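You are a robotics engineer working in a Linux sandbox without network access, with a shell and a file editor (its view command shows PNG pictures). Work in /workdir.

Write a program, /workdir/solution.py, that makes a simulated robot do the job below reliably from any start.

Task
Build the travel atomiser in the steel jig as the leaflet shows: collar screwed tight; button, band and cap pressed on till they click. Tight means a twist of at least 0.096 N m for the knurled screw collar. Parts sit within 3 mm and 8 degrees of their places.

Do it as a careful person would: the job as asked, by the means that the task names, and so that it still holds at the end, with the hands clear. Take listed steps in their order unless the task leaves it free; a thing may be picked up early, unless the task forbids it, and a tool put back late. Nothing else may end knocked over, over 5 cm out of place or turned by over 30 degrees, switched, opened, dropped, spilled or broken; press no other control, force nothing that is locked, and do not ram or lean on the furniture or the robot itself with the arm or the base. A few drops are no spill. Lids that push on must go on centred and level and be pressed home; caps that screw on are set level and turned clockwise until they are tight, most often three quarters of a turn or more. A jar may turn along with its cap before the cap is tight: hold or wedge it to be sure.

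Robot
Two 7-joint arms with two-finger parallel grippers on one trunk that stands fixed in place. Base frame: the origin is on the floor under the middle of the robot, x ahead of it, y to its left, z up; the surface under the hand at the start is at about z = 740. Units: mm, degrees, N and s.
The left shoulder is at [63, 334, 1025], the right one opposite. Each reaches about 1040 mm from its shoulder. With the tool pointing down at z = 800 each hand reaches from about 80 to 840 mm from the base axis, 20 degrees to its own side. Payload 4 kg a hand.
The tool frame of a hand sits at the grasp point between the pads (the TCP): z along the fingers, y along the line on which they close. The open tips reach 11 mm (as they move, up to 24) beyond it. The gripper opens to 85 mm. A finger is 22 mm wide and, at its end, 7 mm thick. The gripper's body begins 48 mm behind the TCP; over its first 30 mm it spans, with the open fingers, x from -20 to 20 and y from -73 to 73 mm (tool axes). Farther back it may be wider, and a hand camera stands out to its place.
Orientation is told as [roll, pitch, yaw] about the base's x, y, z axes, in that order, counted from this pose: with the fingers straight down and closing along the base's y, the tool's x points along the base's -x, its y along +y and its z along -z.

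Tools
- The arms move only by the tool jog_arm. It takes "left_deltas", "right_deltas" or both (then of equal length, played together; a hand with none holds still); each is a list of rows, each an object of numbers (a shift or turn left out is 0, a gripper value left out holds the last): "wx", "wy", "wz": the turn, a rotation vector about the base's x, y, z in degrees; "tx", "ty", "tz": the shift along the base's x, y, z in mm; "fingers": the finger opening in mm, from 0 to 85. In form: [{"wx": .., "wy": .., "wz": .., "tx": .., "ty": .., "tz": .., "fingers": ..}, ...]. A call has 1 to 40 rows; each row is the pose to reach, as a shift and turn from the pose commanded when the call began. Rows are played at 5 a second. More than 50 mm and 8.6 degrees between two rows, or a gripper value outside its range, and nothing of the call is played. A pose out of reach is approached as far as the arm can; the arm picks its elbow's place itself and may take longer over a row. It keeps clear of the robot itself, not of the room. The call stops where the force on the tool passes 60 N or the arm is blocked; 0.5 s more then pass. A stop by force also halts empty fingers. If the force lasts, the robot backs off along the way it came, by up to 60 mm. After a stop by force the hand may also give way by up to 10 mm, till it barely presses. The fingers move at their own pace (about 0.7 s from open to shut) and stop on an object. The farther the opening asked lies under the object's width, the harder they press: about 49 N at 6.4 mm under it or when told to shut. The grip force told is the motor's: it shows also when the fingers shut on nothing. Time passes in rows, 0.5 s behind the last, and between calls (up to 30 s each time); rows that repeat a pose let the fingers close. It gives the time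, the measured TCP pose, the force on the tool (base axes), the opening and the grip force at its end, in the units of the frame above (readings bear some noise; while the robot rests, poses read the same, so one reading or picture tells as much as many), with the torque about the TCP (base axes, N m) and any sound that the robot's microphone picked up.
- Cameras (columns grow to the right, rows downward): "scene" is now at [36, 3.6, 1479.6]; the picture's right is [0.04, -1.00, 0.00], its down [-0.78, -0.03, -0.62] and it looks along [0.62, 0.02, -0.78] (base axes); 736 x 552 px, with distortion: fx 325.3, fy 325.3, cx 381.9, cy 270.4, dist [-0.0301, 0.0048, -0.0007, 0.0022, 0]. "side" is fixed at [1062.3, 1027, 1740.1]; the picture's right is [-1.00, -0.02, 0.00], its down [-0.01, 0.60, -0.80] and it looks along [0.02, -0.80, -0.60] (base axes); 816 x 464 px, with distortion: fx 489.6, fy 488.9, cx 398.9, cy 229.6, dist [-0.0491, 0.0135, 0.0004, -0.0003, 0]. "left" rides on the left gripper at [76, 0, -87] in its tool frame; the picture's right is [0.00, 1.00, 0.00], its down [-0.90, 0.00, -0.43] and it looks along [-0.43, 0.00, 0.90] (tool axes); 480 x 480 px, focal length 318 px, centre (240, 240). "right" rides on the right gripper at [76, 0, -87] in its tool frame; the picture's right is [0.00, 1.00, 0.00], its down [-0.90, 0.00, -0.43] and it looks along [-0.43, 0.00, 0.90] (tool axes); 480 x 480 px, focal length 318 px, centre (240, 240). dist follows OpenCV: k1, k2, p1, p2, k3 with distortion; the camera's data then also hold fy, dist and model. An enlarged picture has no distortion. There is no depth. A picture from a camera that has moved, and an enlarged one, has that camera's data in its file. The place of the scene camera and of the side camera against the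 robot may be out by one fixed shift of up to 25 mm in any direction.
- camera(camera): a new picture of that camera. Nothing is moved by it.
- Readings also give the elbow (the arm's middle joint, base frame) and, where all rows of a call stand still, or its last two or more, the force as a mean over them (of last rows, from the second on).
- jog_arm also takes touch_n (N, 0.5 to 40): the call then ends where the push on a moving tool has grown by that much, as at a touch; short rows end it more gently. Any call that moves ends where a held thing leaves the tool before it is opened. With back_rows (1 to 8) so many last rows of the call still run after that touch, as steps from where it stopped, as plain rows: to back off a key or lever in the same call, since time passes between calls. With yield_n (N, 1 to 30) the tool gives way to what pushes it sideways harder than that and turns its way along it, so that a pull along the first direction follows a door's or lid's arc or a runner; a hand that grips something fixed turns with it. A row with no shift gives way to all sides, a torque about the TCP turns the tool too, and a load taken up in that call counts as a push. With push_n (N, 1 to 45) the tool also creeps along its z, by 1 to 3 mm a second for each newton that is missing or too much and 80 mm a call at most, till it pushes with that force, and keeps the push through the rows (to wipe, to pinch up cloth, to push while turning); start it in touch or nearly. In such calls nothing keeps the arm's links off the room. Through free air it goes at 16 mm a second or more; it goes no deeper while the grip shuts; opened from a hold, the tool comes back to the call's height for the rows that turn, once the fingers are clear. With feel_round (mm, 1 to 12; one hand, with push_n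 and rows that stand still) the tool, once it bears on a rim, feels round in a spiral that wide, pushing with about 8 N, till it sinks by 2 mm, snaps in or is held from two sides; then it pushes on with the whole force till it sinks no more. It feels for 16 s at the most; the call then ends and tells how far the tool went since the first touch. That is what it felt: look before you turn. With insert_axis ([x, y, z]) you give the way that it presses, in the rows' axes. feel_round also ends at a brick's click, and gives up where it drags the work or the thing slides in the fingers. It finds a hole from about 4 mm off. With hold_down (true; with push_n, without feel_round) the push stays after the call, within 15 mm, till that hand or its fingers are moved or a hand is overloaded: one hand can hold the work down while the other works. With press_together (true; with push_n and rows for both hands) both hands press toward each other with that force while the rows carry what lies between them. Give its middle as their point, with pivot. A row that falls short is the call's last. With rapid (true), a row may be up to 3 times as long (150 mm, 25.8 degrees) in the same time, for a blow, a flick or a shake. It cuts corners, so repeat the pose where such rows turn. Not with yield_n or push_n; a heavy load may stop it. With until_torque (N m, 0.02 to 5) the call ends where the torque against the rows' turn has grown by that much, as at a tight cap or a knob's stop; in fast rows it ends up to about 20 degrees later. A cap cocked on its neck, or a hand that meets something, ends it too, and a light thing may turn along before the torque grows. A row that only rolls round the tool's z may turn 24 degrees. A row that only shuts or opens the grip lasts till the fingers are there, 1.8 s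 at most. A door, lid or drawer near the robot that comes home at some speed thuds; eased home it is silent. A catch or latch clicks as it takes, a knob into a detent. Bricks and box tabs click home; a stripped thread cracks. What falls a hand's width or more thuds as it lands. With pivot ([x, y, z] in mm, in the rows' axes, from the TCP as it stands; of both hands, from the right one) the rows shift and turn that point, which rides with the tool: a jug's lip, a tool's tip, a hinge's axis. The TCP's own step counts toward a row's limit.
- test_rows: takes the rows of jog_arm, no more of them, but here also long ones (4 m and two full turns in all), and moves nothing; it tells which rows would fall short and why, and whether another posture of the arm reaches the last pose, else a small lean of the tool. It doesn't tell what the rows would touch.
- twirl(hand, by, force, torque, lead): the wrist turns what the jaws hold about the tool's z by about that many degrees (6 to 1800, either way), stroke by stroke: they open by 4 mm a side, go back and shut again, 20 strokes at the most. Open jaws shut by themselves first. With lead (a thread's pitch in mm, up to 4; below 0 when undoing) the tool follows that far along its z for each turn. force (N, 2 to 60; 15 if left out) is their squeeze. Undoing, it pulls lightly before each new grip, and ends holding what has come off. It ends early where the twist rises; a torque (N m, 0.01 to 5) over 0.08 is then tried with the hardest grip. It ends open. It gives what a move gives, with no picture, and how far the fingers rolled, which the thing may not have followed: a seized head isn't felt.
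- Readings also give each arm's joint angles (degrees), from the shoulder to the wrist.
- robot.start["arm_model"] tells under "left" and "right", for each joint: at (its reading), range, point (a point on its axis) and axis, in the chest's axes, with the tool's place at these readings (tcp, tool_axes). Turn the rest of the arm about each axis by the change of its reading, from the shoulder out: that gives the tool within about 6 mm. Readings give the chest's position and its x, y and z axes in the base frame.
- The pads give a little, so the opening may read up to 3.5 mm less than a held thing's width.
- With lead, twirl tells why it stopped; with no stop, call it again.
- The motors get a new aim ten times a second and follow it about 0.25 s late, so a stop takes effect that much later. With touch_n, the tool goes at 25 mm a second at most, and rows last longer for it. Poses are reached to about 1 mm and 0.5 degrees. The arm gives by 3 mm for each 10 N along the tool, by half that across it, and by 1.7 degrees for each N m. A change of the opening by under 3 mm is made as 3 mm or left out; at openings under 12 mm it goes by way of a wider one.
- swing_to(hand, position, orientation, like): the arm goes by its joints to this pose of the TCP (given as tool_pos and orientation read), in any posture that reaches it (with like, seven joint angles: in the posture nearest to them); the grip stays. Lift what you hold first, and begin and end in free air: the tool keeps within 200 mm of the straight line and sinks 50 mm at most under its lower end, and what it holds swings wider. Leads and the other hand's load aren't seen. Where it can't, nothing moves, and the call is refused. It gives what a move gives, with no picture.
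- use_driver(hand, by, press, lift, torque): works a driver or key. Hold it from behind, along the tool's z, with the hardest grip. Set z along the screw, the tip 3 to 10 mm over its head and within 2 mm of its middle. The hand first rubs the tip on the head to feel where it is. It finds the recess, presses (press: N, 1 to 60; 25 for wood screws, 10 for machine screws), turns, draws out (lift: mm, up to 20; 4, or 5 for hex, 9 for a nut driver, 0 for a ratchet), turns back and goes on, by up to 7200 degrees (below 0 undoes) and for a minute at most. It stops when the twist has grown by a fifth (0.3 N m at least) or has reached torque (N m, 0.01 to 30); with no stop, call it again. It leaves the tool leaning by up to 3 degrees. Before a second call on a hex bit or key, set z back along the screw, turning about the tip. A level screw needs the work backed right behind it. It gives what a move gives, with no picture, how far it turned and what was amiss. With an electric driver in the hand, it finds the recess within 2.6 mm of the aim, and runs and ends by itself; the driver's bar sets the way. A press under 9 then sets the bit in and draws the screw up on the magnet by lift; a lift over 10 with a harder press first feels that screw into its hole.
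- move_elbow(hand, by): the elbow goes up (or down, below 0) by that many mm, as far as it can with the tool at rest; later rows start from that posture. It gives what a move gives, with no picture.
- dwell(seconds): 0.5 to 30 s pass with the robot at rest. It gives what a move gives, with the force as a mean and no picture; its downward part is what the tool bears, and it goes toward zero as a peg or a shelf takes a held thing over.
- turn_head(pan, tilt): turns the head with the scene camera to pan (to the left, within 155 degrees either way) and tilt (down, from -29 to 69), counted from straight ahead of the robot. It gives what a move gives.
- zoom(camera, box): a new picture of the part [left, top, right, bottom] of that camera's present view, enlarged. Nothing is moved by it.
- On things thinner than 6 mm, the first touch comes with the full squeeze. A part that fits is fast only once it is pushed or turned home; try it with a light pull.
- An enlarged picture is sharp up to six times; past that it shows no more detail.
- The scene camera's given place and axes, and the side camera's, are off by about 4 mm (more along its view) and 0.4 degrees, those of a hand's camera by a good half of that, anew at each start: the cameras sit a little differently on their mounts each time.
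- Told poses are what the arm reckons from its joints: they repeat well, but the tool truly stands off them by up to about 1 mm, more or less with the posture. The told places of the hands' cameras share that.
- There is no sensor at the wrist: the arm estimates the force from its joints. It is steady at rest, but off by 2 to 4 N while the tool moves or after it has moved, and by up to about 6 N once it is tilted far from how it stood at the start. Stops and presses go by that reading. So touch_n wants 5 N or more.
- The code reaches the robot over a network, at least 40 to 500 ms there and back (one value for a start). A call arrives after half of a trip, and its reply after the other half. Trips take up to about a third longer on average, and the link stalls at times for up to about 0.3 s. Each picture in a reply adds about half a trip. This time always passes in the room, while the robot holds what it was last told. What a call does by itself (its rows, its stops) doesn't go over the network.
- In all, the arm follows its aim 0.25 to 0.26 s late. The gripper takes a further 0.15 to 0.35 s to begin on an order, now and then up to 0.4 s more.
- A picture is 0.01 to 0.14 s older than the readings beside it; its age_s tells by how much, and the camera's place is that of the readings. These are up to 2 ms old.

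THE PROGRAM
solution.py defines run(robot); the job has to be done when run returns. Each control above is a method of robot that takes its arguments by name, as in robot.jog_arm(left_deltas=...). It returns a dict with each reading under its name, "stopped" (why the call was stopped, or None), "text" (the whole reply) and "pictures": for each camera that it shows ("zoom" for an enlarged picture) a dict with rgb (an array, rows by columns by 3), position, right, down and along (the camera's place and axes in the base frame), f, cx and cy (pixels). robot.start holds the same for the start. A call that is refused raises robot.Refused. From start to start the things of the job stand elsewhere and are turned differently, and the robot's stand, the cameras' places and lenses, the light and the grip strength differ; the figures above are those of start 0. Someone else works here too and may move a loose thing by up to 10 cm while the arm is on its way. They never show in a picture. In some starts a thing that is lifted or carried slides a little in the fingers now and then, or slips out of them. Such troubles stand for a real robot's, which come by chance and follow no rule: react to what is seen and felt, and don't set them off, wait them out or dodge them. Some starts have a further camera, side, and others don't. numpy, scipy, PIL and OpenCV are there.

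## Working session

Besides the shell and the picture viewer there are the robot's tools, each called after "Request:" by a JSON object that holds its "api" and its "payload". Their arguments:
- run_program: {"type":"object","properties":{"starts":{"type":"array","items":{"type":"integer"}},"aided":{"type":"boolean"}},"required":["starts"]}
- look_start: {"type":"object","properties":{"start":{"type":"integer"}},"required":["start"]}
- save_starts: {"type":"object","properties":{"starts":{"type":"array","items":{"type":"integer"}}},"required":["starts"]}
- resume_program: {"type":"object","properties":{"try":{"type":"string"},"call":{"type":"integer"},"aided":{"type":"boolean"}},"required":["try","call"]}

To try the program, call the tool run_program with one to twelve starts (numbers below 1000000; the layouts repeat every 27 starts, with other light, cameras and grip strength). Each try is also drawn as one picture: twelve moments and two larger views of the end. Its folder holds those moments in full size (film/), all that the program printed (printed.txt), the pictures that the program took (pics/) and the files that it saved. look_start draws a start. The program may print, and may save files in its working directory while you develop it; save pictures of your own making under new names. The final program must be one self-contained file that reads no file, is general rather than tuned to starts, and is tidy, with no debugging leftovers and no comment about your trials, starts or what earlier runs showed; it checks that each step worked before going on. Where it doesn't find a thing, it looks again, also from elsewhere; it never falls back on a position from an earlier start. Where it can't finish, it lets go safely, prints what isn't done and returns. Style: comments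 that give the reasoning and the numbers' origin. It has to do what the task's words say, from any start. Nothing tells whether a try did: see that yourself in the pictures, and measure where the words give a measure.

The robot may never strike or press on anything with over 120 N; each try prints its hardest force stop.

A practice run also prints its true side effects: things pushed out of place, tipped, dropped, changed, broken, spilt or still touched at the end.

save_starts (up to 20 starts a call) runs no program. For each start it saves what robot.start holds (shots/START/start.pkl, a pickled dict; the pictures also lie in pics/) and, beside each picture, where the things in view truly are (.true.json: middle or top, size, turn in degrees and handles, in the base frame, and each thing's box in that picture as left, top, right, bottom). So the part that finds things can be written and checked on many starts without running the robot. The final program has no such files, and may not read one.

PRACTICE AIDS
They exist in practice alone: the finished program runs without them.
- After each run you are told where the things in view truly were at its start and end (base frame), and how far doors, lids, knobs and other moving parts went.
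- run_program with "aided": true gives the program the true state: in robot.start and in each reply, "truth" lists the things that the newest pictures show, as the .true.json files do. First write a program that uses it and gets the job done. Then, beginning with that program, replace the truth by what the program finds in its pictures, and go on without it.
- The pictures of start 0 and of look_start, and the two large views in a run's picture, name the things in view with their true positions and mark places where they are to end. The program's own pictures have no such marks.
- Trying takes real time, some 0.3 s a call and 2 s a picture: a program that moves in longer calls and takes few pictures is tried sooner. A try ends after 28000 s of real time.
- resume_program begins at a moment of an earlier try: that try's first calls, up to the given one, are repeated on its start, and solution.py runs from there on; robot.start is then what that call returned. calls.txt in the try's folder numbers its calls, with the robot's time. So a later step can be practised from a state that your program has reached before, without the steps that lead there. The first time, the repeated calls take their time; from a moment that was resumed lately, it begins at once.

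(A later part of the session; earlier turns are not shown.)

```bash
cd /workdir && cat src/f_plan.py
```

```text
# ---------------------------------------------------------------------------------------------
# Planning: grasps, viewpoints and the ways between them. Costs have no unit; 1 is a nuisance.
# ---------------------------------------------------------------------------------------------

PLAY = 3.0      # between each open pad and the part; the last look places a part to about 1 mm
STROKE = 105    # degrees; a tool that leans to reach the collar cannot go much farther round it
HANDLING = 2.5  # the cost of setting a part down on the way and taking it up again
HOPELESS = 15.0     # that of a pose from which no way on is known
PITCHES = np.array([0, 4, 8, 12, 16, 22, 30, 40, 50, 60, 70, 80, 90, 120, 135])

# A grasp is the tool's pose in the part's frame; the start and the goal are the part's poses.
Plan = namedtuple("Plan", "cost arm width grasp start goal", defaults=[None] * 5)


def under_pads(part, grasps):
    """Points of the part's wall, and which of them the pads cover. A round wall touches on a line."""
    across = np.arange(1 - part.width / 2, part.width / 2, 2) if part.solid.square else [0]
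    wall = grid(across, [0], np.arange(part.wall[0] + 0.25, part.wall[1], 0.5))
    x, _, z = np.moveaxis(place(inv(grasps), wall), -1, 0)
    return wall, (abs(x) < PAD_HALF - 0.5) & (z < tip(part.width) - 0.3) & (z > tip(part.width) - PAD_LONG + 3)


def pitch_of(grasps):
    return np.degrees(np.arctan2(grasps[..., 0, 2], -grasps[..., 2, 2])).round()


def hold_costs(part, grasps):
    """The cost of how each grasp holds the part; infinite where it cannot."""
    # How much of the wall the pads cover, 16 mm of its length being plenty.
    wall, covered = under_pads(part, grasps)
    cover = np.minimum(covered.sum(1) / (2 * min(np.ptp(part.wall), 16) * (10 if part.solid.square else 1)), 1)
    lever = norm(covered @ wall / np.maximum(covered.sum(1), 1)[:, None] - part.solid.middle, axis=1)

    # The pads must stay 1.5 mm from a step in the wall, and the rest of the hand off the part.
    balls = hand_balls(part.width)
    gap = np.min([part.solid.distance(place(grasps, balls[:, :3]) + dz * Z) for dz in (-1.5, 1.5)], 0) - balls[:, 3]

    # Seen from straight over its top, a part shows little of how it is tilted in the fingers.
    end_on = angle(place(grasps, HAND_CAMERA[None, :3, 3])[:, 0] - part.solid.middle, Z) < 15
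    cost = 4 * (1 - cover) ** 2 + (lever / 60) ** 2 + 0.4 * end_on
    cost += 3 * np.maximum(3.5 - covered.sum(1) / 2, 0)     # soft rubber pops out of a grip under 3.5 mm deep
    return np.where((gap.min(1) > -0.3) & (cover > 0.33), cost, np.inf)


@cache
def side_grasps(part):
    """The grasps of a part by its wall, the cheapest first: the jaws' width, the grasps, their costs.

    The jaws close across the part's axis. The fingers come from its top or pitch away from
    there, so that a part that lies can be stood up; beyond 90 degrees they can only turn it over.
    """
    low, high = part.wall
    heights = np.union1d(np.linspace(low + 1, high - 1, int(np.clip((high - low) / 2, 7, 12))), [max(high - 4.5, low + 1)])
    aside, pitch, height, depth = grid([0, -3.5, 3.5, -7, 7, -9, 9], np.union1d(PITCHES, -PITCHES), heights,
                                       [0.8, 3, 6, 10, 15, 21]).T
    axes = DOWN @ turn(np.outer(pitch, Y))
    offsets = np.stack([aside, 0 * aside, depth - tip(part.width)], 1)
    poses = frame(axes, np.outer(height, Z) + (axes @ offsets[..., None])[..., 0])
    cell = min((high - low) / 14 + 0.15, 2)
    _, distinct = np.unique(np.c_[pitch, np.round(poses[:, :3, 3] / cell)], axis=0, return_index=True)
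    poses, pitch, aside = poses[distinct], pitch[distinct], aside[distinct]
    cost = (pitch / 50) ** 2 + (aside / 7) ** 2 + in_batches(partial(hold_costs, part), poses)
    order = np.argsort(cost)[:np.isfinite(cost).sum()]
    return part.width, poses[order], cost[order]


def best_of_each_pitch(grasps, costs, count):
    """The indices of the cheapest possible grasps at each pitch."""
    order = np.argsort(costs)[:np.isfinite(costs).sum()]
    return [i for pitch in np.union1d(PITCHES, -PITCHES) for i in order[pitch_of(grasps[order]) == pitch][:count]]


def end_grasps(part):
    """Grasps of a part by its two ends, which can only serve to lay it down elsewhere."""
    length = part.solid.top
    roll, flip, depth = grid(np.arange(0, 90, 15) if part.solid.square else [0], [-90, 90], [0.7, 1.3]).T
    axes = turn(np.outer(roll, Z)) @ turn(np.outer(flip, X))
    poses = frame(axes, part.solid.middle - (tip(length) - depth * part.solid.half)[:, None] * axes[:, :, 2])
    return length, poses, np.full(len(poses), 4.0)


def lift_for(part):
    """A lift that takes the fingers clear over the part, or the part out of its post."""
    return float(np.clip(part.solid.top + 20, 30, 65))


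def jaws(width, squeeze):
    """The hand's balls at both ends of its stroke: shut on a part, and round it with play."""
    return np.vstack([hand_balls(width - squeeze / 2)[:PAD_BALLS], hand_balls(width + 2 * PLAY)])


def loaded_hand(arm):
    """The balls of the hand as it is now, with what it holds."""
    if not arm.part:
        return hand_balls(arm.width)
    hull = place(arm.part_pose, arm.part.sketch.hull)
    return np.vstack([hand_balls(arm.width), np.c_[hull, np.zeros(len(hull))]])


def gaps(bench, arm, tools, balls, things, forearms=None):
    """The least gap round the hand and forearm at each tool pose.

    Balls far behind the finger tips must keep up to 10 mm more, as they swing wider.
    """
    forearms = arm.posture(tools)[1] if forearms is None else forearms
    wrists = tools[:, :3, 3] - WRIST * tools[:, :3, 2]
    links = wrists[:, None] - forearms[:, None] * np.c_[[60, 120, 180, 240, 300]]
    radii = np.r_[balls[:, 3] + np.clip(-balls[:, 2] / 15, 0, 10), [60, 60, 60, 65, 70]]
    return bench.clearance(np.concatenate([place(tools, balls[:, :3]), links], 1), things, radii).min(1)


def way_out(tools):
    """The direction, nearest to straight up, in which the open pads slide off what they hold."""
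    closing = tools[..., :3, 1]
    return unit(Z - closing * closing[..., 2:])


def reach_costs(bench, arm, tools, balls, lift, things):
    """The cost of bringing the hand to each tool pose from `lift` mm above, and back."""
    out = way_out(tools)
    cost = np.maximum(arm.strain(tools), arm.strain(shift(lift * out) @ tools))
    cost[(tools[..., 2, 2] > 0.1) | (out[..., 2] < 0.7)] = np.inf
    for height, wanted in ((0, 7), (lift, 15), (0.15 * lift, 7), (0.35 * lift, 7), (0.65 * lift, 7)):
        open_ = np.isfinite(cost)
        if open_.any():
            gap = in_batches(partial(gaps, bench, arm, balls=balls, things=things), shift(height * out[open_]) @ tools[open_])
            cost[open_] += np.where(gap > 0.6, 0.5 * np.maximum(1 - gap / wanted, 0) ** 2, np.inf)
    return cost


def headroom(bench, part):
    """How far over its resting place in the jig a part clears what is built, by 8 mm."""
    return bench.stack_top + 8 - part.seat - part.proud


def lift_in_jig(bench, part):
    return max(headroom(bench, part) + 10, lift_for(part))


def free_spots(bench, part):
    """Up to four places on the board, well apart, with room round them and in easy reach."""
    room = place(bench.board, grid(np.arange(-75, 76, 15), np.arange(-180, 181, 20), [0]))
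    gap = np.min([norm((room - place(at, solid.middle))[:, :2], axis=1) - solid.radius
                  for solid, at in bench.things(but=part)], 0) - part.solid.radius
    worth = np.minimum(gap, 45) - 0.1 * abs(room[:, 0] - 640) - 0.03 * abs(room[:, 1])
    spots = []
    for i in np.argsort(-worth):
        if gap[i] > 5 and len(spots) < 4 and all(norm(room[i] - spot) > 70 for spot in spots):
            spots.append(room[i])
    return np.reshape(spots, (-1, 1, 3))


def prospects(bench, arms, part, lying, standing):
    """For each lying pose of a part, the cost of going on from there: into the jig, or onto its foot."""
    width, grasps, costs = side_grasps(part)
    balls, things = jaws(width, part.squeeze), bench.things(but=part)
    depth = -np.sign(-pitch_of(grasps))[:, None] * place(grasps, balls[:, :3])[..., 0] + balls[:, 3]
    off_ground = (depth.max(1) < part.solid.half - 1) & (abs(pitch_of(grasps)) <= 90)
    grasps, costs = grasps[off_ground], costs[off_ground]
    seats = bench.jig @ shift((part.seat + part.proud) * Z) @ spin([0, 90, 180, 270])
    best = np.full(len(lying), HOPELESS)
    for arm in arms:
        onward = reach_costs(bench, arm, seats @ grasps[:, None], balls, lift_in_jig(bench, part), things).min(1)
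        if len(standing):
            stood = reach_costs(bench, arm, standing @ grasps[:, None], balls, lift_for(part), things).min(1)
            onward = np.minimum(onward, stood + HANDLING + 1)
        for i in best_of_each_pitch(grasps, costs + onward, 3):
            tools = lying[:, None] @ spin([0, 180]) @ grasps[i]
            best = np.minimum(best, costs[i] + onward[i] + reach_costs(bench, arm, tools, balls, lift_for(part), things).min(1))
    return best


def set_down_poses(bench, arms, part):
    """Poses on the board for the part, standing or lying, and the cost of going on from each."""
    spots, level = shift(free_spots(bench, part)), attitudes(part, True)
    standing = spots @ spin(np.arange(0, 360 * (part is not PUMP), 30))
    lying = (spots @ level[level[:, 2, 2] == 0][::3]).reshape(-1, 4, 4)
    costs = np.repeat(prospects(bench, arms, part, lying, standing[:2, ::3].reshape(-1, 4, 4)), 4)
    lying = (lying[:, None] @ spin([0, 90, 180, 270])).reshape(-1, 4, 4)
    standing = standing.reshape(-1, 4, 4)
    return np.vstack([standing, lying]), HANDLING + np.r_[np.ones(len(standing)), costs]


def best_move(bench, arms, part, kind, goals, extra, lift):
    """The cheapest way to bring a part to one of the goals, by a grasp of the given kind."""
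    width, grasps, costs = kind
    starts, things, balls = bench.loose[part] @ part.twins, bench.things(but=part), jaws(width, part.squeeze)
    best = Plan(np.inf)
    for batch, arm in product(np.array_split(np.arange(len(costs)), len(costs) // 50 + 1), arms):
        if costs[batch[0]] + extra.min() < best.cost:
            taking = costs[batch, None] + reach_costs(bench, arm, starts @ grasps[batch, None], balls, lift_for(part), things)
            for i in np.argsort(taking.min(1))[:max(1200 // len(goals), 3)]:
                if taking[i].min() + extra.min() < best.cost:
                    total = taking[i].min() + extra + reach_costs(bench, arm, goals @ grasps[batch[i]], balls, lift, things)
                    if total.min() < best.cost:
                        best = Plan(total.min(), arm, width, grasps[batch[i]], starts[taking[i].argmin()], goals[total.argmin()])
    return best


def plan_into_jig(bench, arms, part):
    goals = bench.jig @ shift((part.seat + part.proud) * Z) @ part.spins
    return best_move(bench, arms, part, side_grasps(part), goals, np.zeros(1), lift_in_jig(bench, part))


def plan_aside(bench, arms, part):
    """The best way to move a part to a free place. If the fingers would meet the board before
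    the part does, as when a small one is turned over, it is let fall the last few mm."""
    goals, extra = set_down_poses(bench, arms, part)
    kinds = [side_grasps(part)]
    if part.solid.top + 2 * PLAY < WIDE_OPEN and part is not PUMP:
        kinds.append(end_grasps(part))
    for fall in (0, 5, 10) if len(goals) else ():
        best = min((best_move(bench, arms, part, kind, shift(fall * Z) @ goals, extra, lift_for(part)) for kind in kinds),
                   key=lambda plan: plan.cost)
        if np.isfinite(best.cost):
            return best
    return Plan(np.inf)


def tip_presses(part):
    """The jaws' opening, tool poses and costs for pressing on a part's top with the finger tips:
    shut on a closed top, or else on both sides of its ring.

    A short part cocks until it lies flat under the tips, and jams beyond 6 degrees. So the tool
    leans as little as the arm's reach allows; where it must lean more, the tips' lower edge goes
    over the part's middle.
    """
    opening = {CASE: 24.0, BAND: 28.0}.get(part, 0.0)   # the latter clears the vial by 2.4 mm a side
    leans = np.array([0, 2, 4, 5, 5.5, 8, 12, 16, 22, 30])
    leans = np.union1d(leans, -leans)
    axes = DOWN @ turn(np.outer(leans, Y))
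    on_edge = abs(leans) > 6
    bearing = np.outer(np.where(on_edge, PAD_HALF, 4) * np.sign(-axes[:, 2, 0].round(6)), X) + tip(opening) * Z
    costs = abs(leans) / 4 + np.clip(abs(leans) - 5, 0, 1)
    return opening, frame(axes, part.solid.top * Z - (axes @ bearing[..., None])[..., 0]), costs


def press_lift(bench, part, by_wall):
    """How far over its pressing pose the hand has its tips 12 mm clear of what is built."""
    return bench.stack_top + 12 - bench.built[part][2, 3] - (part.wall[0] if by_wall else part.solid.top)


def plan_press(bench, arms, part, by_wall):
    """The best way to press a part down, with the finger tips or holding it by its wall."""
    opening, grasps, costs = tip_presses(part)
    if by_wall:
        width, grasps, costs = side_grasps(part)
        few = best_of_each_pitch(grasps, costs, 4)
        opening, grasps, costs = width + 2 * PLAY, grasps[few], costs[few]
    grasps = spin(np.arange(0, 360, 90 if part.solid.square and opening else 15))[:, None] @ grasps
    tools = bench.jig @ shift((bench.built[part][2, 3] + (-2 if by_wall else 2)) * Z) @ grasps
    plans = []
    for arm in arms:
        cost = costs + reach_costs(bench, arm, tools, hand_balls(opening), press_lift(bench, part, by_wall), bench.things(but=part))
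        best = np.unravel_index(cost.argmin(), cost.shape)
        plans.append(Plan(cost[best], arm, opening, grasps[best]))
    return min(plans, key=lambda plan: plan.cost)


def plan_stroke(bench, arms):
    """The best grasp of the collar from which the hand can turn it clockwise by a whole stroke."""
    width, grasps, costs = side_grasps(COLLAR)
    over_foot = place(grasps, hand_balls(width)[:PAD_BALLS, :3])[..., 2].min(1) > 1
    few = best_of_each_pitch(grasps, np.where(over_foot, costs, np.inf), 4)
    grasps, costs, plans = grasps[few], costs[few], []
    at = bench.jig @ shift(COLLAR.seat * Z)
    for arm in arms:
        each = np.max([reach_costs(bench, arm, shift(up * Z) @ at @ COLLAR.spins @ grasps[:, None], jaws(width, 0),
                                   lift_for(COLLAR), bench.things(but=COLLAR)) for up in (0, COLLAR.proud)], 0)
        cost = np.max([np.roll(each, k, 1) for k in range(STROKE // 15 + 1)], 0) + costs[:, None]
        grasp, start = np.unravel_index(cost.argmin(), cost.shape)
        plans.append(Plan(cost[grasp, start], arm, width, grasps[grasp], COLLAR.spins[start]))
    return min(plans, key=lambda plan: plan.cost)


def sight(tool, opening, points, things):
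    """The share of the points that the hand's camera would see from this tool pose."""
    camera = tool @ HAND_CAMERA
    rays = place(inv(camera), points)
    seen = (abs(rays[:, :2]) < 0.9 * HAND_SIZE / 2 / HAND_F * rays[:, 2:]).all(1)
    balls = hand_balls(opening)
    balls = balls[balls[:, 2] > -70]
    passing = norm(np.cross(unit(rays)[:, None], place(inv(HAND_CAMERA), balls[:, :3])), axis=-1)
    seen &= (passing > balls[:, 3] + 3).all(1)
    for solid, at in things:
        seen &= ~solid.hides(place(inv(at), points), place(inv(at), camera[:3, 3]))
    return seen.mean()


def viewpoint(bench, arm, points, toward, distance, but=None):
    """A tool pose, if there is one, from which the camera sees the points well, and nearly from `toward`."""
    target = points.mean(0)
    sides = Wires.SIDES[(Wires.SIDES[:, 2] > 0.5) & (angle(Wires.SIDES, toward) < 40)]
    sides, azimuths = np.repeat(sides, 12, 0), np.tile(np.arange(0, 360, 30), len(sides))
    tools = looking(target + distance * sides, target, azimuths)
    turning = abs(arm.posture(tools)[3] - arm.posture(arm.aim)[3]) + angle(tools[:, :3, 2], arm.aim[:3, 2])
    cost = arm.strain(tools) + (angle(sides, toward) / 12) ** 2 + turning / 200 + (angle(tools[:, :3, 2], -Z) / 45) ** 2
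    cost[gaps(bench, arm, tools, hand_balls(WIDE_OPEN), bench.things()) < 20] = np.inf
    best = np.argsort(cost)[:min(np.isfinite(cost).sum(), 40)]
    if len(best):
        return tools[min(best, key=lambda i: cost[i] - 10 * sight(tools[i], WIDE_OPEN, points, bench.things(but)))]


def lookout(bench, arm, tool):
    """A tool pose near the given one from which the camera sees past the held part to its guide."""
    guide, at = bench.guide_of(arm.part)
    rim = place(at, guide.hull[guide.hull[:, 2] > guide.top - 12])
    aside = np.vstack([np.zeros(3)] + [far * spin(np.arange(0, 360, 30))[:, :3, 0] for far in (25, 40, 55)])
    tools = shift(aside) @ tool
    cost = 0.1 * arm.strain(tools) + norm(aside, axis=1) / 200
    cost[gaps(bench, arm, tools, loaded_hand(arm), bench.things(but=arm.part)) < 5] = np.inf
    cost -= [sight(T, arm.width, rim, [(arm.part.solid, T @ arm.part_pose)]) for T in tools]
    return tools[cost.argmin()]


def routes(bench, arm, goal):
    """Clear ways to a tool pose, the best first: straight, or up, across at some height and down."""
    balls, things = loaded_hand(arm), bench.things(but=arm.part)
    ends = np.array([arm.aim, goal])
    tightest = min(gaps(bench, arm, ends, balls, things).min() - 2, 15)
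    limit = max(REACH - 8, *norm(arm.posture(ends)[0], axis=1))

    found = []
    for height in bench.board[2, 3] + np.array([0, 130, 170, 210, 250, 300, 350, 410]):
        up, over = (shift(max(height - T[2, 3], 0) * Z) @ T for T in ends)
        # The arm lags by a row and would cut the corners, were they not repeated.
        rising = line(arm.aim, up, 150) + [up] if up[2, 3] > arm.aim[2, 3] else []
        sinking = [over] + line(over, goal, 150) if over[2, 3] > goal[2, 3] else []
        across = arm.across(up, over)
        path = arm.within_reach(rising + across + sinking, limit)
        fine = np.array([T for a, b in zip([arm.aim] + path, path) for T in line(a, b, 60)])
        gap = gaps(bench, arm, fine, balls, things)
        steps = norm(np.diff([T[:3, 3] for T in [arm.aim] + path], axis=0), axis=1)
        if gap.min() > tightest and steps.max() < 49 and np.isfinite(arm.strain(fine[3:])).all():
            found.append((len(path) + (np.maximum(30 - gap, 0) / 10).sum(), path))
    for _, path in sorted(found, key=lambda route: route[0])[:5]:
        if gaps(bench, arm, np.array(path), balls, things, arm.forearms(path)).min() > min(tightest, 3):
            yield path
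        else: log("      elbow would hit")  #D
```

```bash
cd /workdir && sed -n 1,290p src/g_job.py
```

```text
# ---------------------------------------------------------------------------------------------
# The job
# ---------------------------------------------------------------------------------------------

HIGH = 1130.0       # a TCP this high is over the leaflet, whatever the hand holds
TOUCH = 8.0         # N; twice what the force reading is off by on the move
MOST_PUSH = 45.0    # N; the most that a click takes
GENTLE_PUSH = 25.0  # N; for a part that merely sticks on its way down
TIGHT = 0.15        # N m; half as much again as is asked, for the reading's error
PATIENCE = 6        # mishaps with one part before the job is given up


class Job:
    def __init__(self, robot):
        self.robot = robot
        self.arms = [Arm(robot, side) for side in ("left", "right")]
        self.bench = None
        self.done = []      # the parts that are home, and were seen to be
        self.surveys = 0

    @property
    def clicks(self):
        return sum(arm.clicks for arm in self.arms)

    # ----- Getting about -----

    def withdraw(self, arm, goal):
        """Goes straight up and then, by the joints, to a pose high over the table."""
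        up = shift(max(HIGH - arm.aim[2, 3], 0) * Z) @ arm.aim
        if not arm.play(arm.within_reach(line(arm.aim, up, 150))) and arm.pose[2, 3] < HIGH - 60:
            raise Trouble(f"the {arm.side} arm cannot rise")
        arm.swing_to(goal)

    def follow_route(self, arm, goal, fingers):
        for path in routes(self.bench, arm, goal):
            if arm.can_follow(path):
                if not arm.play(path + [goal], fingers):
                    raise Trouble(f"the {arm.side} arm was stopped on its way")
                arm.keep_elbow_up()
                return True
        return False

    def park(self, arm):
        goal = frame(turn(140 * arm.sign * Z) @ DOWN, (430, 560 * arm.sign, HIGH + 20))
        if norm(arm.pose[:3, 3] - goal[:3, 3]) > 20 and not (self.bench and self.follow_route(arm, goal, None)):
            self.withdraw(arm, goal)

    def travel(self, arm, goal, fingers=None):
        """Takes one hand to a pose in free air, with the other out of its way. The fingers
        close to the given opening as it sets out, but open to it only once it is there."""
        self.park(self.other(arm))
        narrower = fingers if fingers is not None and fingers < arm.opening else None
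        if not self.follow_route(arm, goal, narrower):
            log("   no route", arm.side, arm.joints, arm.posture(arm.aim)[2:], arm.posture(goal)[2:])  #D
            self.withdraw(arm, arm.within_reach([shift(max(HIGH - goal[2, 3], 0) * Z) @ goal], REACH - 30)[0])
            if not self.follow_route(arm, goal, narrower):
                raise Trouble(f"the {arm.side} arm finds no way to where it is needed")
        arm.move_exactly(goal, fingers=fingers)

    def feel_to(self, arm, goal, touch=TOUCH):
        """Goes slowly to the goal until something is in the way, and returns how far short it fell."""
        way = unit(goal[:3, 3] - arm.aim[:3, 3])
        arm.move(goal, 25, touch_n=touch)
        return (goal[:3, 3] - arm.pose[:3, 3]) @ way

    def other(self, arm):
        return self.arms[self.arms[0] is arm]

    def nearest_arm(self, point):
        return min(self.arms, key=lambda arm: norm(point - arm.shoulder))

    # ----- Finding things -----

    def get_bearings(self):
        """Finds the board and the leaflet from high above, and the cameras' true places on the hands."""
        views, pads = [], {}
        for x, y, azimuth in ((600, 170, 0), (520, 230, 25), (660, 150, -25)):
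            for arm in self.arms:
                side = np.array([1, arm.sign, 1])
                self.withdraw(arm, looking(side * (x, y, 1250), side * (640, 170, TABLE), azimuth * arm.sign))
                arm.set_fingers(WIDE_OPEN)
                views.append(look(arm))
                if arm not in pads and (seen := find_pads(look(arm, with_hand=True))):
                    pads[arm] = seen
            board, board_support = find_board(views)
            leaflet, leaflet_support = find_leaflet(board, views)
            log("bearings", board_support, leaflet_support, len(pads), board[:3, 3], heading(board))  #D
            # In a pair of pictures the true board gets 900 mm of support and more, the leaflet 450.
            if len(pads) == 2 and board_support > 300 * len(views) and leaflet_support > 120 * len(views):
                break
        else:
            raise Trouble("the board with the jig and the leaflet were not found")
        self.bench = Bench(board, leaflet)
        views += self.tour()
        self.bench.board = calibrate(board, views, list(pads.values()))
        self.bench.leaflet, _ = find_leaflet(self.bench.board, views)
        log("board", self.bench.board[:3, 3], heading(self.bench.board), [a.mount[:3, 3] for a in self.arms])  #D
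        find_parts(self.bench, views)
        show_parts(self.bench, views)  #D

    def tour(self):
        """Pictures of each half of the board, and of the table round it, from three sides.
        Each further tour looks from other sides, and every third one farther out."""
        views, out = [], 150 + 40 * (self.surveys % 3)
        for arm in self.arms:
            half = arm.sign * np.sign(self.bench.board[1, 1])
            points = place(self.bench.board, grid([-160, -35, 90], half * (out + np.array([-150, 0, 150])), [0]))
            for azimuth in np.array([100, 0, -100]) * arm.sign + 50 * self.surveys:
                if (tool := viewpoint(self.bench, arm, points, Z + 0.36 * spin(azimuth)[:3, 0], 200 + out)) is not None:
                    self.travel(arm, tool, WIDE_OPEN)
                    views.append(look(arm))
        self.surveys += 1
        return views

    def survey(self):
        """Looks the whole bench over again, since something is not where it was thought to be."""
        bench, views = self.bench, self.tour()
        board, share, _ = fit(BOARD, bench.board, views, [3, 3, 0, 0, 0, 1], (3.0, 2.0, 1.0, 0.6))
        log("survey: board", share, board[:3, 3] - bench.board[:3, 3])  #D
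        if share < 0.3:
            board = fit(BOARD, find_board(views)[0], views, [3, 3, 3, 0, 0, 1], (3.0, 2.0, 1.0, 0.6)).pose
        bench.board = board
        bench.leaflet, _ = find_leaflet(board, views)
        find_parts(bench, views)
        show_parts(bench, views)  #D

    def close_views(self, arm, part, pose):
        """Two enlarged pictures of a part from opposite sides; of one that lies, toward its two ends.
        Where the given hand cannot get there, the other one looks."""
        middle, axis = place(pose, part.solid.middle), pose[:3, 2]
        level = unit(axis * [1, 1, 0] if abs(axis[2]) < 0.8 else np.cross(Z, middle - arm.shoulder))
        views = []
        for side in sorted((level, -level), key=lambda side: -side @ (arm.pose @ HAND_CAMERA)[:3, 3]):
            for arm in (arm, self.other(arm)):
                if (tool := viewpoint(self.bench, arm, place(pose, part.sketch.hull), Z + 0.7 * side, 190, part)) is not None:
                    self.travel(arm, tool, WIDE_OPEN)
                    views.append(look(arm, middle, max(part.solid.radius + 15, 42)))
                    break
        if not views:
            raise Trouble(f"the {part.name} lies out of reach")
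        return views

    def examine(self, arm, part):
        """Makes sure of a part from close by: that it is there, exactly where, and which way up."""
        bench, pose = self.bench, self.bench.pose_of(part)
        views = self.close_views(arm, part, pose)
        near = np.arange(-15, 16, 2.5)
        if part in bench.built:     # it may have slid down, or stuck, anywhere along its guide
            heights = np.arange(part.seat - 6, part.seat + part.slide + 12, 1.5) - bench.built[part][2, 3]
            guesses, steps = [pose], grid([-2, 0, 2], [-2, 0, 2], heights, [0], [0], [0])
        else:
            guesses, steps = [pose, pose @ part.upside_down][:2 - part.either_way_up], grid(near, near, near, [0], [0], [0])
        bench.forget(part)
        others, doubt = bench.things(), [3, 3, 3, 6, 6, 6]

        def worth(seen):
            """Its share of edges, less up to 0.3 for a pose in which it would float or be sunk into something."""
            amiss = np.clip((bench.unrest(part, seen.pose[None])[0] - 3) / 20, 0, 0.3)
            return has_its_colour(part, seen.pose, views) * (seen.share - amiss + 0.04 * (seen is fits[0]))

        fits = [best_fit(part, guess, steps, views, doubt, others=others) for guess in guesses]
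        if max(map(worth, fits)) < SURE:
            fits += [fit(part.solid, guess, views, doubt, others=others) for level in (True, False)
                     for guess in search(bench, part, [place(pose, part.solid.middle)], views, level)]
        seen = max(fits, key=worth)
        credit = worth(seen)
        bench.note(part, seen.pose)
        log("   examine %.2f of" % seen.share, 100 * np.array([f.share for f in fits[:4]]).round(2), "moved", place(seen.pose, part.solid.middle) - place(pose, part.solid.middle), "tilt %.1f" % angle(seen.pose[:3, 2], Z), off(part, seen.pose), *(["IN", bench.built[part][:3, 3] - part.seat * Z, "%.1f" % wrap(heading(bench.built[part]), 90)] if part in bench.built else []))  #D
        keep("examine_" + part.name, views, [(part.solid, seen.pose)])  #D
        # Other edges can bear out up to half of a part that is missing. The glass shows faintly.
        if credit < (FAINT if part is VIAL and part in bench.loose else 0.55):
            bench.forget(part)
            bench.mistaken.append((part, pose))
            raise Trouble(f"the {part.name} is not where it was expected")
        for other, at in bench.loose.items():
            if other is not part and views[0].shows(place(at, other.solid.middle)):
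                seen = fit(other.solid, at, views, [2, 2, 2, 3, 3, 3], others=bench.things(but=other))
                if seen.share > PLAIN and seen.in_sight > 150:
                    bench.loose[other] = seen.pose

    def measure_stack(self, arm, upto):
        """Measures the jig and the parts in it up to the given one, from where the hand is now,
        so that what the arm is off by in this posture drops out."""
        bench = self.bench
        view = look(arm, place(bench.jig, (bench.stack_top + JIG.top) / 2 * Z), 70)
        held = [(arm.part.solid, arm.pose @ arm.part_pose)] if arm.part else []
        stack = [(solid, at) for solid, at in bench.fixtures() if norm((at - bench.jig)[:2, 3]) < 1]
        others = [(part.solid, at) for part, at in bench.loose.items()] + held
        seen = fit_about(Group(stack, view.eye), np.eye(4), [view], [2, 2, 0.3, 0, 0, 1.5], others=others)
        log("   jig %.2f %.0f" % seen[1:], (seen.pose @ bench.jig - bench.jig)[:3, 3], "%.1f" % heading(seen.pose))  #D
        if seen.in_sight > 100:
            if seen.share < 0.35:
                raise Trouble("the jig is not where it was")
            bench.board = seen.pose @ bench.board
        for part in list(bench.built)[:PARTS.index(upto) + 1] if upto else []:
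            # A part has 0.7 mm and 2.5 degrees of play on its guide.
            expected = bench.jig @ bench.built[part]
            guide = bench.guide_of(part)[1]
            expected[:2, 3] = (expected[:2, 3] + guide[:2, 3]) / 2
            seen = fit(part.solid, expected, [view], [0.6, 0.6, 0, 0, 0, 2.0], (1.0, 0.7, 0.5, 0.4),
                       others=bench.fixtures(but=part) + held)
            bench.built[part] = inv(bench.jig) @ (seen.pose if seen.share > 0.35 else expected)
            log("      %s %.2f %.0f" % (part.name, *seen[1:]), bench.built[part][:3, 3] - part.seat * Z, "%.1f" % wrap(heading(bench.built[part]), 90))  #D
        keep("stack", [view], bench.fixtures())  #D

    def measure_held(self, arm):
        """Measures how the part sits in the fingers. It can shift along the pads, most likely the
        way that it hung when lifted, and turn about the line between them, but hardly in any other way."""
        part, tool = arm.part, arm.pose
        if arm.width < arm.opening + 0.8:
            arm.part = None
            raise Trouble(f"the {part.name} is no longer between the fingers")
        view = look(arm, place(tool @ arm.part_pose, part.solid.middle), max(part.solid.radius + 10, 28), with_hand=True)
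        squashed = np.diag([1, min((arm.width + 0.5) / part.width, 1) if part is SEAL else 1, 1, 1])
        lifted = arm.origin @ inv(arm.part_pose)
        down = -way_out(lifted) @ lifted[:3, :3]
        axes = np.stack([np.cross(Y, down), Y, down], 1)
        slides = grid(np.arange(-8, 9, 2), [0], np.arange(-10, 31, 2), [0], np.arange(-40, 41, 5), [0])
        slides = slides[under_pads(part, inv(nudged(arm.part_pose, slides, part.solid.middle, axes)))[1].any(1)]
        seen = best_fit(part, tool @ squashed @ arm.part_pose, slides, [view], [1, 0.3, 2.5, 1, 5, 1],
                        tool[:3, :3] @ axes, self.bench.fixtures(but=part))
        pose = inv(tool @ squashed) @ seen.pose
        pose = frame(Rotation.from_matrix(pose[:3, :3]).as_matrix(), pose[:3, 3])
        log("   held %.2f %.0f" % seen[1:], place(pose, part.solid.middle) - place(arm.part_pose, part.solid.middle), turn_between(arm.part_pose, pose), "w", arm.width, off(part, tool @ pose))  #D
        keep("held_" + part.name, [view], [(part.solid, seen.pose)])  #D
        if seen.share > 0.3 and under_pads(part, inv(pose))[1].any():
            arm.part_pose = pose

    # ----- Moving parts -----

    def take(self, part, plan):
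        arm, bench = plan.arm, self.bench
        tool = plan.start @ plan.grasp
        lift = shift(lift_for(part) * way_out(tool))
        self.travel(arm, lift @ tool, plan.width + 2 * PLAY)
        view = look(arm, place(plan.start, part.solid.middle), max(part.solid.radius + 15, 42))
        seen = fit_about(part.solid, plan.start, [view], [1, 1, 0.4, 0.7, 0.7, 1.5], slacks=(1.0, 0.7, 0.5, 0.4),
                         others=bench.things(but=part))
        log("   hover %.2f %.0f" % seen[1:], place(seen.pose, part.solid.middle) - place(plan.start, part.solid.middle))  #D
        keep("hover_" + part.name, [view], [(part.solid, seen.pose)])  #D
        if seen.in_sight > 40:
            if seen.share < 0.3:
                raise Trouble(f"the {part.name} is no longer where it was")
            tool = seen.pose @ plan.grasp
        short = self.feel_to(arm, tool)
        if arm.stopped and short < 2.5:     # the tips found the ground a little early
            tool = shift((short + 1) * way_out(tool)) @ tool
            arm.move_exactly(tool)
        elif arm.stopped:
            arm.move(lift @ tool, 100)
            raise Trouble(f"the fingers met something {short:.0f} mm short of the {part.name}")
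        arm.set_fingers(plan.width - part.squeeze)
        log("   grip short %.1f w %.1f" % (short, arm.width), arm.force)  #D
        if not arm.opening + 0.8 < arm.width < plan.width + 2:
            width = arm.width
            self.let_go(arm, plan.width, lift)
            raise Trouble(f"the fingers closed to {width:.0f} mm, which is not the {part.name}'s width")
        arm.part, arm.part_pose, arm.origin = part, inv(plan.grasp), plan.start
        bench.forget(part)
        if not arm.move(lift @ tool, 25, touch_n=20):
            raise Trouble(f"the {part.name} does not come free")

    def let_go(self, arm, width, lift):
        arm.part = None
        arm.set_fingers(width + 2 * PLAY)
        arm.move(lift @ arm.aim, 100)

    def fits_there(self, arm, pose, lift):
        """Whether the hand, as it holds its part now, can bring it to within 1.5 mm of a pose."""
        tool = shift(1.5 * Z) @ pose @ inv(arm.part_pose)
        return np.isfinite(reach_costs(self.bench, arm, tool[None], hand_balls(arm.width), lift, self.bench.things(but=arm.part))[0])

    def set_down(self, arm, width, goal):
        """Sets the held part down at a pose, by touch, and lets go of it."""
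        part, tool = arm.part, goal @ inv(arm.part_pose)
        lift = shift(lift_for(part) * way_out(tool))
        self.travel(arm, lift @ tool)
        self.measure_held(arm)
        if self.fits_there(arm, goal, lift_for(part)):
            tool = goal @ inv(arm.part_pose)
        arm.move_exactly(lift @ tool)
        short = self.feel_to(arm, shift(-2 * way_out(tool)) @ tool)
        log("   set down short %.1f" % short, arm.force)  #D
        self.bench.note(part, arm.pose @ arm.part_pose)
        self.let_go(arm, width, lift)

    def move_aside(self, part, plan):
        show_plan(part, plan, "aside")  #D
```

```bash
cd /workdir && sed -n 291,560p src/g_job.py; cat dev/log.py
```

```text
        self.take(part, plan)
        self.set_down(plan.arm, plan.width, plan.goal)

    def make_room(self, part):
        """Moves away a loose part that keeps the hands from the given one."""
        bench = self.bench
        for other in sorted(set(bench.loose) - {part}, key=lambda other: norm(bench.loose[other][:3, 3] - bench.loose[part][:3, 3]))[:3]:
            at = bench.loose.pop(other)
            helps = any(np.isfinite(plan(bench, self.arms, part).cost) for plan in (plan_into_jig, plan_aside))
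            bench.loose[other] = at
            if helps:
                self.examine(self.nearest_arm(at[:3, 3]), other)
                if np.isfinite((plan := plan_aside(bench, self.arms, other)).cost):
                    return self.move_aside(other, plan)
        raise Trouble(f"there is no way to take hold of the {part.name}")

    def bring(self, part, detours):
        """Takes a loose part into the jig. If it lies too badly for that, it is set down better
        instead, but less readily with each such detour."""
        plan = plan_into_jig(self.bench, self.arms, part)
        show_plan(part, plan, "jig")  #D
        if plan.cost > HANDLING + 1.5:
            aside = plan_aside(self.bench, self.arms, part)
            if aside.cost + 2 * detours < plan.cost:
                return self.move_aside(part, aside)
        if not np.isfinite(plan.cost):
            return self.make_room(part)
        self.take(part, plan)
        self.set_in(part, plan)

    def set_in(self, part, plan):
        """Lowers the held part onto its guide. Where it catches, it tries a little to each side."""
        arm, bench = plan.arm, self.bench
        above = shift(headroom(bench, part) * Z)
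        self.travel(arm, lookout(bench, arm, shift(10 * Z) @ above @ plan.goal @ inv(arm.part_pose)))
        self.measure_stack(arm, part.guide)
        self.measure_held(arm)
        goal = bench.resting_pose(part, plan.goal)
        # The parts stand loosely in each other. Once this one is on, it draws them back to the jig's axis.
        centring = shift((bench.jig[:3, 3] - goal[:3, 3]) * [1, 1, 0])
        entry = shift(max(part.slide - 2.5, 3) * Z)
        if not self.fits_there(arm, centring @ goal, headroom(bench, part)):
            raise Trouble(f"the {part.name} has shifted too far in the fingers")
        arm.move_exactly(above @ goal @ inv(arm.part_pose))
        unloaded = arm.force
        bench.put_in(part, goal)    # should it slip now, it will most likely fall in
        for x, y, yaw in NUDGES:
            tool = goal @ shift((x, y, 0)) @ spin(yaw * part.solid.square) @ inv(arm.part_pose)
            if x or y:
                arm.move_exactly(shift((arm.pose[2, 3] + 4 - tool[2, 3]) * Z) @ tool, 25)
            arm.play(line(arm.aim, entry @ tool, 25) + line(entry @ tool, shift(-1.5 * Z) @ centring @ tool, 25), touch_n=TOUCH)
            short = arm.pose[2, 3] - tool[2, 3]
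            log("   in short %.1f" % short, (x, y, yaw), arm.force, "w", arm.width, off(part))  #D
            if part is PUMP and 5 < short < PUMP_TUBE - 1:      # its tube is in the seal, and can drag there
                self.bear_down(arm, centring @ tool, GENTLE_PUSH, unloaded)
                short = arm.pose[2, 3] - tool[2, 3]
                arm.ease_off()
            if short > 0.7 * part.slide:
                self.measure_held(arm)
                short = (arm.pose @ arm.part_pose)[2, 3] - goal[2, 3]
            if short <= 0.7 * part.slide:       # from here it finds its own way, or else it is pushed
                bench.put_in(part, centring @ goal)
                return self.let_go(arm, plan.width, shift(lift_in_jig(bench, part) * Z))
        arm.move(above @ goal @ inv(arm.part_pose), 25)
        bench.forget(part)
        raise Trouble(f"the {part.name} does not go in; it stops {short:.0f} mm short")

    # ----- Making parts fast -----

    def bear_down(self, arm, lowest, most, unloaded):
        """Pushes down toward a tool pose until something clicks, or the push is the given force.

        The arm gives about 1 mm to a newton along the push, and skews sideways as it does,
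        which would tip the parts. So the push grows in steps, and each step takes out the skew.
        """
        clicks, tips = arm.clicks, tip(arm.width) * Z
        while arm.clicks == clicks and arm.pose[2, 3] > lowest[2, 3] + 1 and (force := arm.force - unloaded)[2] < most:
            skew = place(lowest, tips) - place(arm.pose, tips)
            log("      press", force, "z %.1f" % (arm.pose[2, 3] - lowest[2, 3]), skew[:2], (arm.aim - arm.pose)[:3, 3])  #D
            step = shift([*np.clip(skew[:2] + force[:2] / 10, -1.5, 1.5), -3]) @ arm.aim
            if not arm.play([step, step]):
                break

    def press_home(self, part, most, by_wall):
        """Presses a part down until it clicks, with the given force at most."""
        bench, plan = self.bench, plan_press(self.bench, self.arms, part, by_wall)
        show_plan(part, plan, "press")  #D
        if not np.isfinite(plan.cost):
            raise Trouble(f"no hand can press on the {part.name}")
        arm, lift = plan.arm, shift(press_lift(bench, part, by_wall) * Z)
        self.travel(arm, lift @ bench.upright(part) @ plan.grasp, max(plan.width, 30))      # open, to see past them
        self.measure_stack(arm, part)
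        tool = bench.upright(part) @ plan.grasp
        arm.set_fingers(plan.width)
        arm.move_exactly(lift @ tool)
        unloaded = arm.force
        short = self.feel_to(arm, tool)
        if short < (2.5 if by_wall else 4):
            if by_wall:
                arm.set_fingers(0)
            # The aim lies 5 mm beyond the seat, as the parts and the pads give under the push.
            self.bear_down(arm, shift((part.seat - bench.built[part][2, 3] - 5) * Z) @ tool, most, unloaded)
            log("   pressed short %.1f" % short, arm.force - unloaded, arm.clicks, off(part))  #D
            arm.ease_off()
        self.let_go(arm, part.width if plan.width else 0, lift)     # wide enough for a tip that has slid off a ring

    def screw_tight(self):
        """Turns the collar clockwise, stroke by stroke, until it takes the twist asked for.

        The tool turns about the collar's axis, not its own, as it may have to lean. The light
        grip slips before the thread can strip. A twist fades as soon as the hand rests, so it is
        not taken from the readings but tried with a short twirl, which feels it on the move.
        """
        bench, plan = self.bench, plan_stroke(self.bench, self.arms)
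        show_plan(COLLAR, plan, "screw")  #D
        if not np.isfinite(plan.cost):
            raise Trouble("no hand can turn the collar")
        arm, lift, shut, tight = plan.arm, shift(lift_for(COLLAR) * Z), plan.width - 2.5, False

        def tool(degrees, height):
            return bench.jig @ shift([*bench.built[COLLAR][:2, 3], height]) @ plan.start @ spin(-degrees) @ plan.grasp

        def arc(first, last, height, sinking=0.0):
            shares = np.linspace(0, 1, int(abs(last - first) / 8) + 2)
            return [tool(first + s * (last - first), height - s * sinking) for s in (*shares, 1)]

        height = np.clip(bench.built[COLLAR][2, 3], COLLAR.seat, COLLAR.seat + COLLAR.proud)
        self.travel(arm, lift @ tool(0, height), plan.width + 2 * PLAY)
        self.measure_stack(arm, COLLAR)
        if self.feel_to(arm, tool(0, height)) > 2.5:
            arm.move(lift @ tool(0, height), 60)
            raise Trouble("the fingers met something on their way to the collar")
        for stroke in range(15):        # the thread has three turns, or 11 strokes
            sinking = min(THREAD_PITCH * STROKE / 360, height - COLLAR.seat)
            turned_well = arm.play([tool(0, height - 1), *arc(0, STROKE, height - 1, sinking)], shut) and arm.width > shut + 0.3
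            log("      stroke %d w %.1f" % (stroke, arm.width), off(COLLAR))  #D
            height -= sinking
            arm.set_fingers(plan.width + 2 * PLAY)
            if not turned_well:
                break
            arm.play(arc(STROKE, STROKE / 2, height))
            if height < COLLAR.seat + 0.1 and (tight := arm.resists(TIGHT)):
                # The twist has taken the parts to the end of their play; turn them back to its middle.
                arm.move_exactly(tool(STROKE / 2, height))
                arm.set_fingers(shut)
                arm.move(tool(STROKE / 2 - 5, height), 20)
                break
            arm.play(line(arm.aim, tool(STROKE / 2, height), 100) + arc(STROKE / 2, 0, height), plan.width + 2 * PLAY)
        bench.built[COLLAR][2, 3] = height
        self.let_go(arm, plan.width, lift)
        return tight

    # ----- The whole -----

    def advance(self, part, so_far):
        """Looks at a part and does the next thing that it needs. Returns whether it needs nothing more."""
        bench = self.bench
        if bench.pose_of(part) is None:
            bench.mistaken = [wrong for wrong in bench.mistaken if wrong[0] is not part]    # perhaps too hastily
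            raise Trouble(f"the {part.name} was not found")
        at = bench.pose_of(part)[:3, 3]
        if part in bench.built:
            arm = min(self.arms, key=lambda arm: norm(arm.pose[:3, 3] - at))
        else:
            arm = plan_into_jig(bench, self.arms, part).arm or self.nearest_arm(at)
        self.examine(arm, part)

        if part in bench.built:
            # The pictures give a height to 1.5 mm, so only the click or the twist tells that a part is fast.
            high, margin = bench.built[part][2, 3] - part.seat, 3 if so_far.presses else 2
            fast = so_far.tight if part is COLLAR else self.clicks > so_far.clicks or not part.proud
            stuck = high > part.proud + margin
            if fast and abs(high) < margin:
                bench.built[part] = shift(-high * Z) @ inv(bench.jig) @ bench.upright(part)
                return True
            if high > -3 and so_far.presses < (1 if stuck else 3):
                so_far.presses += 1
                if part is COLLAR and not stuck:
                    so_far.tight = self.screw_tight()
                else:
                    # The finger tips find too little room on top of the pump, the collar and the sleeve. A
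                    # button that cocks under them stays straight between the pads, which hold only about 20 N.
                    by_wall = part in (PUMP, COLLAR, SLEEVE) or (part is BUTTON and so_far.presses == 2)
                    self.press_home(part, MOST_PUSH if part.proud and not stuck else GENTLE_PUSH, by_wall)
                return False
            bench.loose[part] = bench.jig @ bench.built.pop(part)   # it has to come out again

        so_far.clicks, so_far.presses, so_far.tight = self.clicks, 0, False
        so_far.handlings += 1
        self.bring(part, so_far.handlings - 1)
        return False

    def fit_part(self, part):
        """Brings one part home, whatever happens to it on the way."""
        so_far = SimpleNamespace(clicks=self.clicks, presses=0, tight=False, handlings=0)
        mishaps, upset = 0, False
        for _ in range(3 * PATIENCE):
            log("==", part.name, mishaps, clock(self))  #D
            try:
                if upset:
                    self.put_back()
                    if part not in self.bench.built:
                        self.survey()
                upset = False
                if self.advance(part, so_far):
                    return
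            except (Trouble, self.robot.Refused) as trouble:
                print(f"At the {part.name}: {trouble}.")
                mishaps, upset = mishaps + 1, True
                if mishaps == PATIENCE:
                    break
        raise Trouble(f"the {part.name} could not be fitted")

    def put_back(self):
        """Whatever a hand still holds goes back to where it came from."""
        for arm in self.arms:
            if arm.part:
                self.bench.forget(arm.part)
                self.set_down(arm, arm.width + 3, arm.origin)

    def clear_away(self):
        """Lets go of everything and takes the hands out of the way, as far as that can be done."""
        for step in (self.put_back, *(partial(self.park, arm) for arm in self.arms)):
            try:
                step()
            except (Trouble, self.robot.Refused) as trouble:
                print(f"While clearing away: {trouble}.")

    def work(self):
        if not resume(self):  #D
            self.get_bearings()  #D
        # self.get_bearings()  #F
        for part in PARTS[len(self.done):]:
            self.fit_part(part)
            self.done.append(part)


# Shifts (mm) and turns (degrees) to try where a part catches. The lead-ins are 1.2 mm wide or more.
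NUDGES = [(0, 0, 0), (1.2, 0, 0), (-1.2, 0, 0), (0, 1.2, 2.5), (0, -1.2, -2.5),
          (1.6, 1.6, 0), (-1.6, -1.6, 0), (-1.6, 1.6, -2.5), (1.6, -1.6, 2.5)]


def run(robot):
    job = Job(robot)
    try:
        job.work()
    except (Trouble, robot.Refused) as trouble:
        print(f"Stopped: {trouble}.")
    job.clear_away()
    missing = [part.name for part in PARTS if part not in job.done]
    print(f"Not done: {', '.join(missing)}." if missing else "The atomiser is built.")


import os, time, traceback, pickle
np.set_printoptions(precision=1, suppress=True, linewidth=200)
_KEY = {'case': CASE, 'vial': VIAL, 'seal': SEAL, 'pump': PUMP, 'collar': COLLAR, 'button': BUTTON, 'sleeve': SLEEVE, 'band': BAND, 'cap': CAP}
_LOG = open('log.txt', 'w'); _S = {'n': 0, 'truth': {}, 'calls': 0, 't': 0, 't0': time.time(), 'views': []}
_print = print
def log(*a): _print(*a, file=_LOG, flush=True)
def print(*a): _print(*a); log('!!', *a)
RESUME = None; LIMIT = 7500
def resume(job):
    if not RESUME: return False
    st = min((pickle.load(open(f, 'rb')) for f in RESUME), key=lambda st: sum(norm(a.pose - d['pose']) for a, d in zip(job.arms, st['arms']))); N = {p.name: p for p in PARTS}
    job.bench = b = Bench(st['board'], st['leaflet']); job.surveys = st['surveys']; _S['calls'] = st['calls']
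    b.loose = {N[n]: T for n, T in st['loose'].items()}; b.built = {N[n]: T for n, T in st['built'].items()}; job.done = [N[n] for n in st['done']]
    for a, d in zip(job.arms, st['arms']): a.__dict__.update(d); a.part = N.get(a.part)
    return True
def clock(job):
    if job:
        b = job.bench
        pickle.dump(dict(board=b.board, leaflet=b.leaflet, surveys=job.surveys, calls=_S['calls'], loose={p.name: T for p, T in b.loose.items()}, built={p.name: T for p, T in b.built.items()}, done=[p.name for p in job.done],
                         arms=[{**{k: v for k, v in a.__dict__.items() if k != 'robot'}, 'part': a.part and a.part.name} for a in job.arms]), open('state_%d.pkl' % _S['calls'], 'wb'))
    return 'call %d t %.0f real %.0f cpu %.0f' % (_S['calls'], _S['t'], time.time() - _S['t0'], time.process_time())
def off(part, pose=None):
    t = _S['truth'].get(part.name.split()[-1])
    if not t: return ''
    if pose is None: return 'TRUE %s %s tilt %s yaw %s' % (t['centre'][:2], t['foot_top_z'], t['tilt'], t['yaw'])
    return 'ERR %s tilt %s' % (place(pose, part.solid.middle) - t['centre'], t['tilt'])
def _overlay(v, items):
    im = v.rgb[:, :, ::-1].copy()
    for k, (shape, T) in enumerate(items):
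        vis = shape.in_sight(place(inv(T), v.eye))
        for u in v.pixel(place(T, shape.points[vis])):
            if abs(u).max() < 5000: cv2.circle(im, tuple(np.round(u * 8).astype(int).tolist()), 6, [(255, 255, 0), (255, 0, 255), (0, 0, 255), (255, 0, 0)][k % 4], -1, cv2.LINE_AA, 3)
    return im
def keep(name, views, items):
    for v in views:
        _S['n'] += 1; tag = 'k%03d_%s' % (_S['n'], name.replace(' ', '_'))
        cv2.imwrite(tag + '.jpg', _overlay(v, items))
        _S['views'].append(dict(tag=tag, call=getattr(v, 'call', None), told=v.told, f=v.f, centre=v.centre, side=v.arm.side, mount=v.arm.mount, width=v.width, with_hand=v.with_hand,
                                png=cv2.imencode('.png', v.rgb)[1], poses=[T for _, T in items]))
def show_parts(bench, views):
    log('parts', ' | '.join('%s %s t%.0f %s' % (p.name, place(T, p.solid.middle).round(), angle(T[:3, 2], Z), off(p, T)) for p, T in bench.loose.items()), 'MISSING', [p.name for p in PARTS if p not in bench.loose and p not in bench.built])
    keep('survey', views, bench.things())
def show_plan(part, plan, tag):
    log('   plan', tag, part.name, '%.1f' % plan.cost, *([] if plan.arm is None else [plan.arm.side, 'w %.0f pitch %.0f' % (plan.width, angle(plan.grasp[:3, 2], -Z)), plan.grasp[:3, 3]]))
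class Spy:
    def __init__(s, r):
        s.r = r; s.start = dict(r.start); RESUME and s.start.setdefault('arm_model', pickle.load(open('/workdir/shots/0/start.pkl', 'rb'))['arm_model']); s.Refused = r.Refused; s.note(r.start)
    def note(s, rep, name=''):
        for t in rep.get('truth', []) or []: _S['truth'][t['name'].split()[-1]] = t
        _S['t'] = rep.get('t', _S['t'])
        known = ('t:', 'left_', 'right_', 'chest', 'head')
        extra = [l[:170] for l in rep['text'].split('\n') if not l.startswith(known) and 'joints allow' not in l and 'stops so far' not in l]
        if extra and (name in ('jog_arm', 'swing_to') or 'fall short' in rep['text']): log('      > %d' % _S['calls'], name, extra)
        return rep
    def __getattr__(s, n):
        f = getattr(s.r, n)
        def call(*a, **k):
            _S['calls'] += 1
            if time.time() - _S['t0'] > LIMIT: raise TimeoutError('dev limit')
            return s.note(f(*a, **k), n)
        return call
_look = look
def look(arm, *a, **k):
    v = _look(arm, *a, **k); v.call = _S['calls']
    return v
_run = run
def run(robot):
    _S['t0'] = time.time()
    try: _run(Spy(robot))
    except Exception: log(traceback.format_exc()); _print('CRASH', traceback.format_exc()[-400:])
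    log('end', clock(None)); pickle.dump(_S['views'], open('views.pkl', 'wb'))
```

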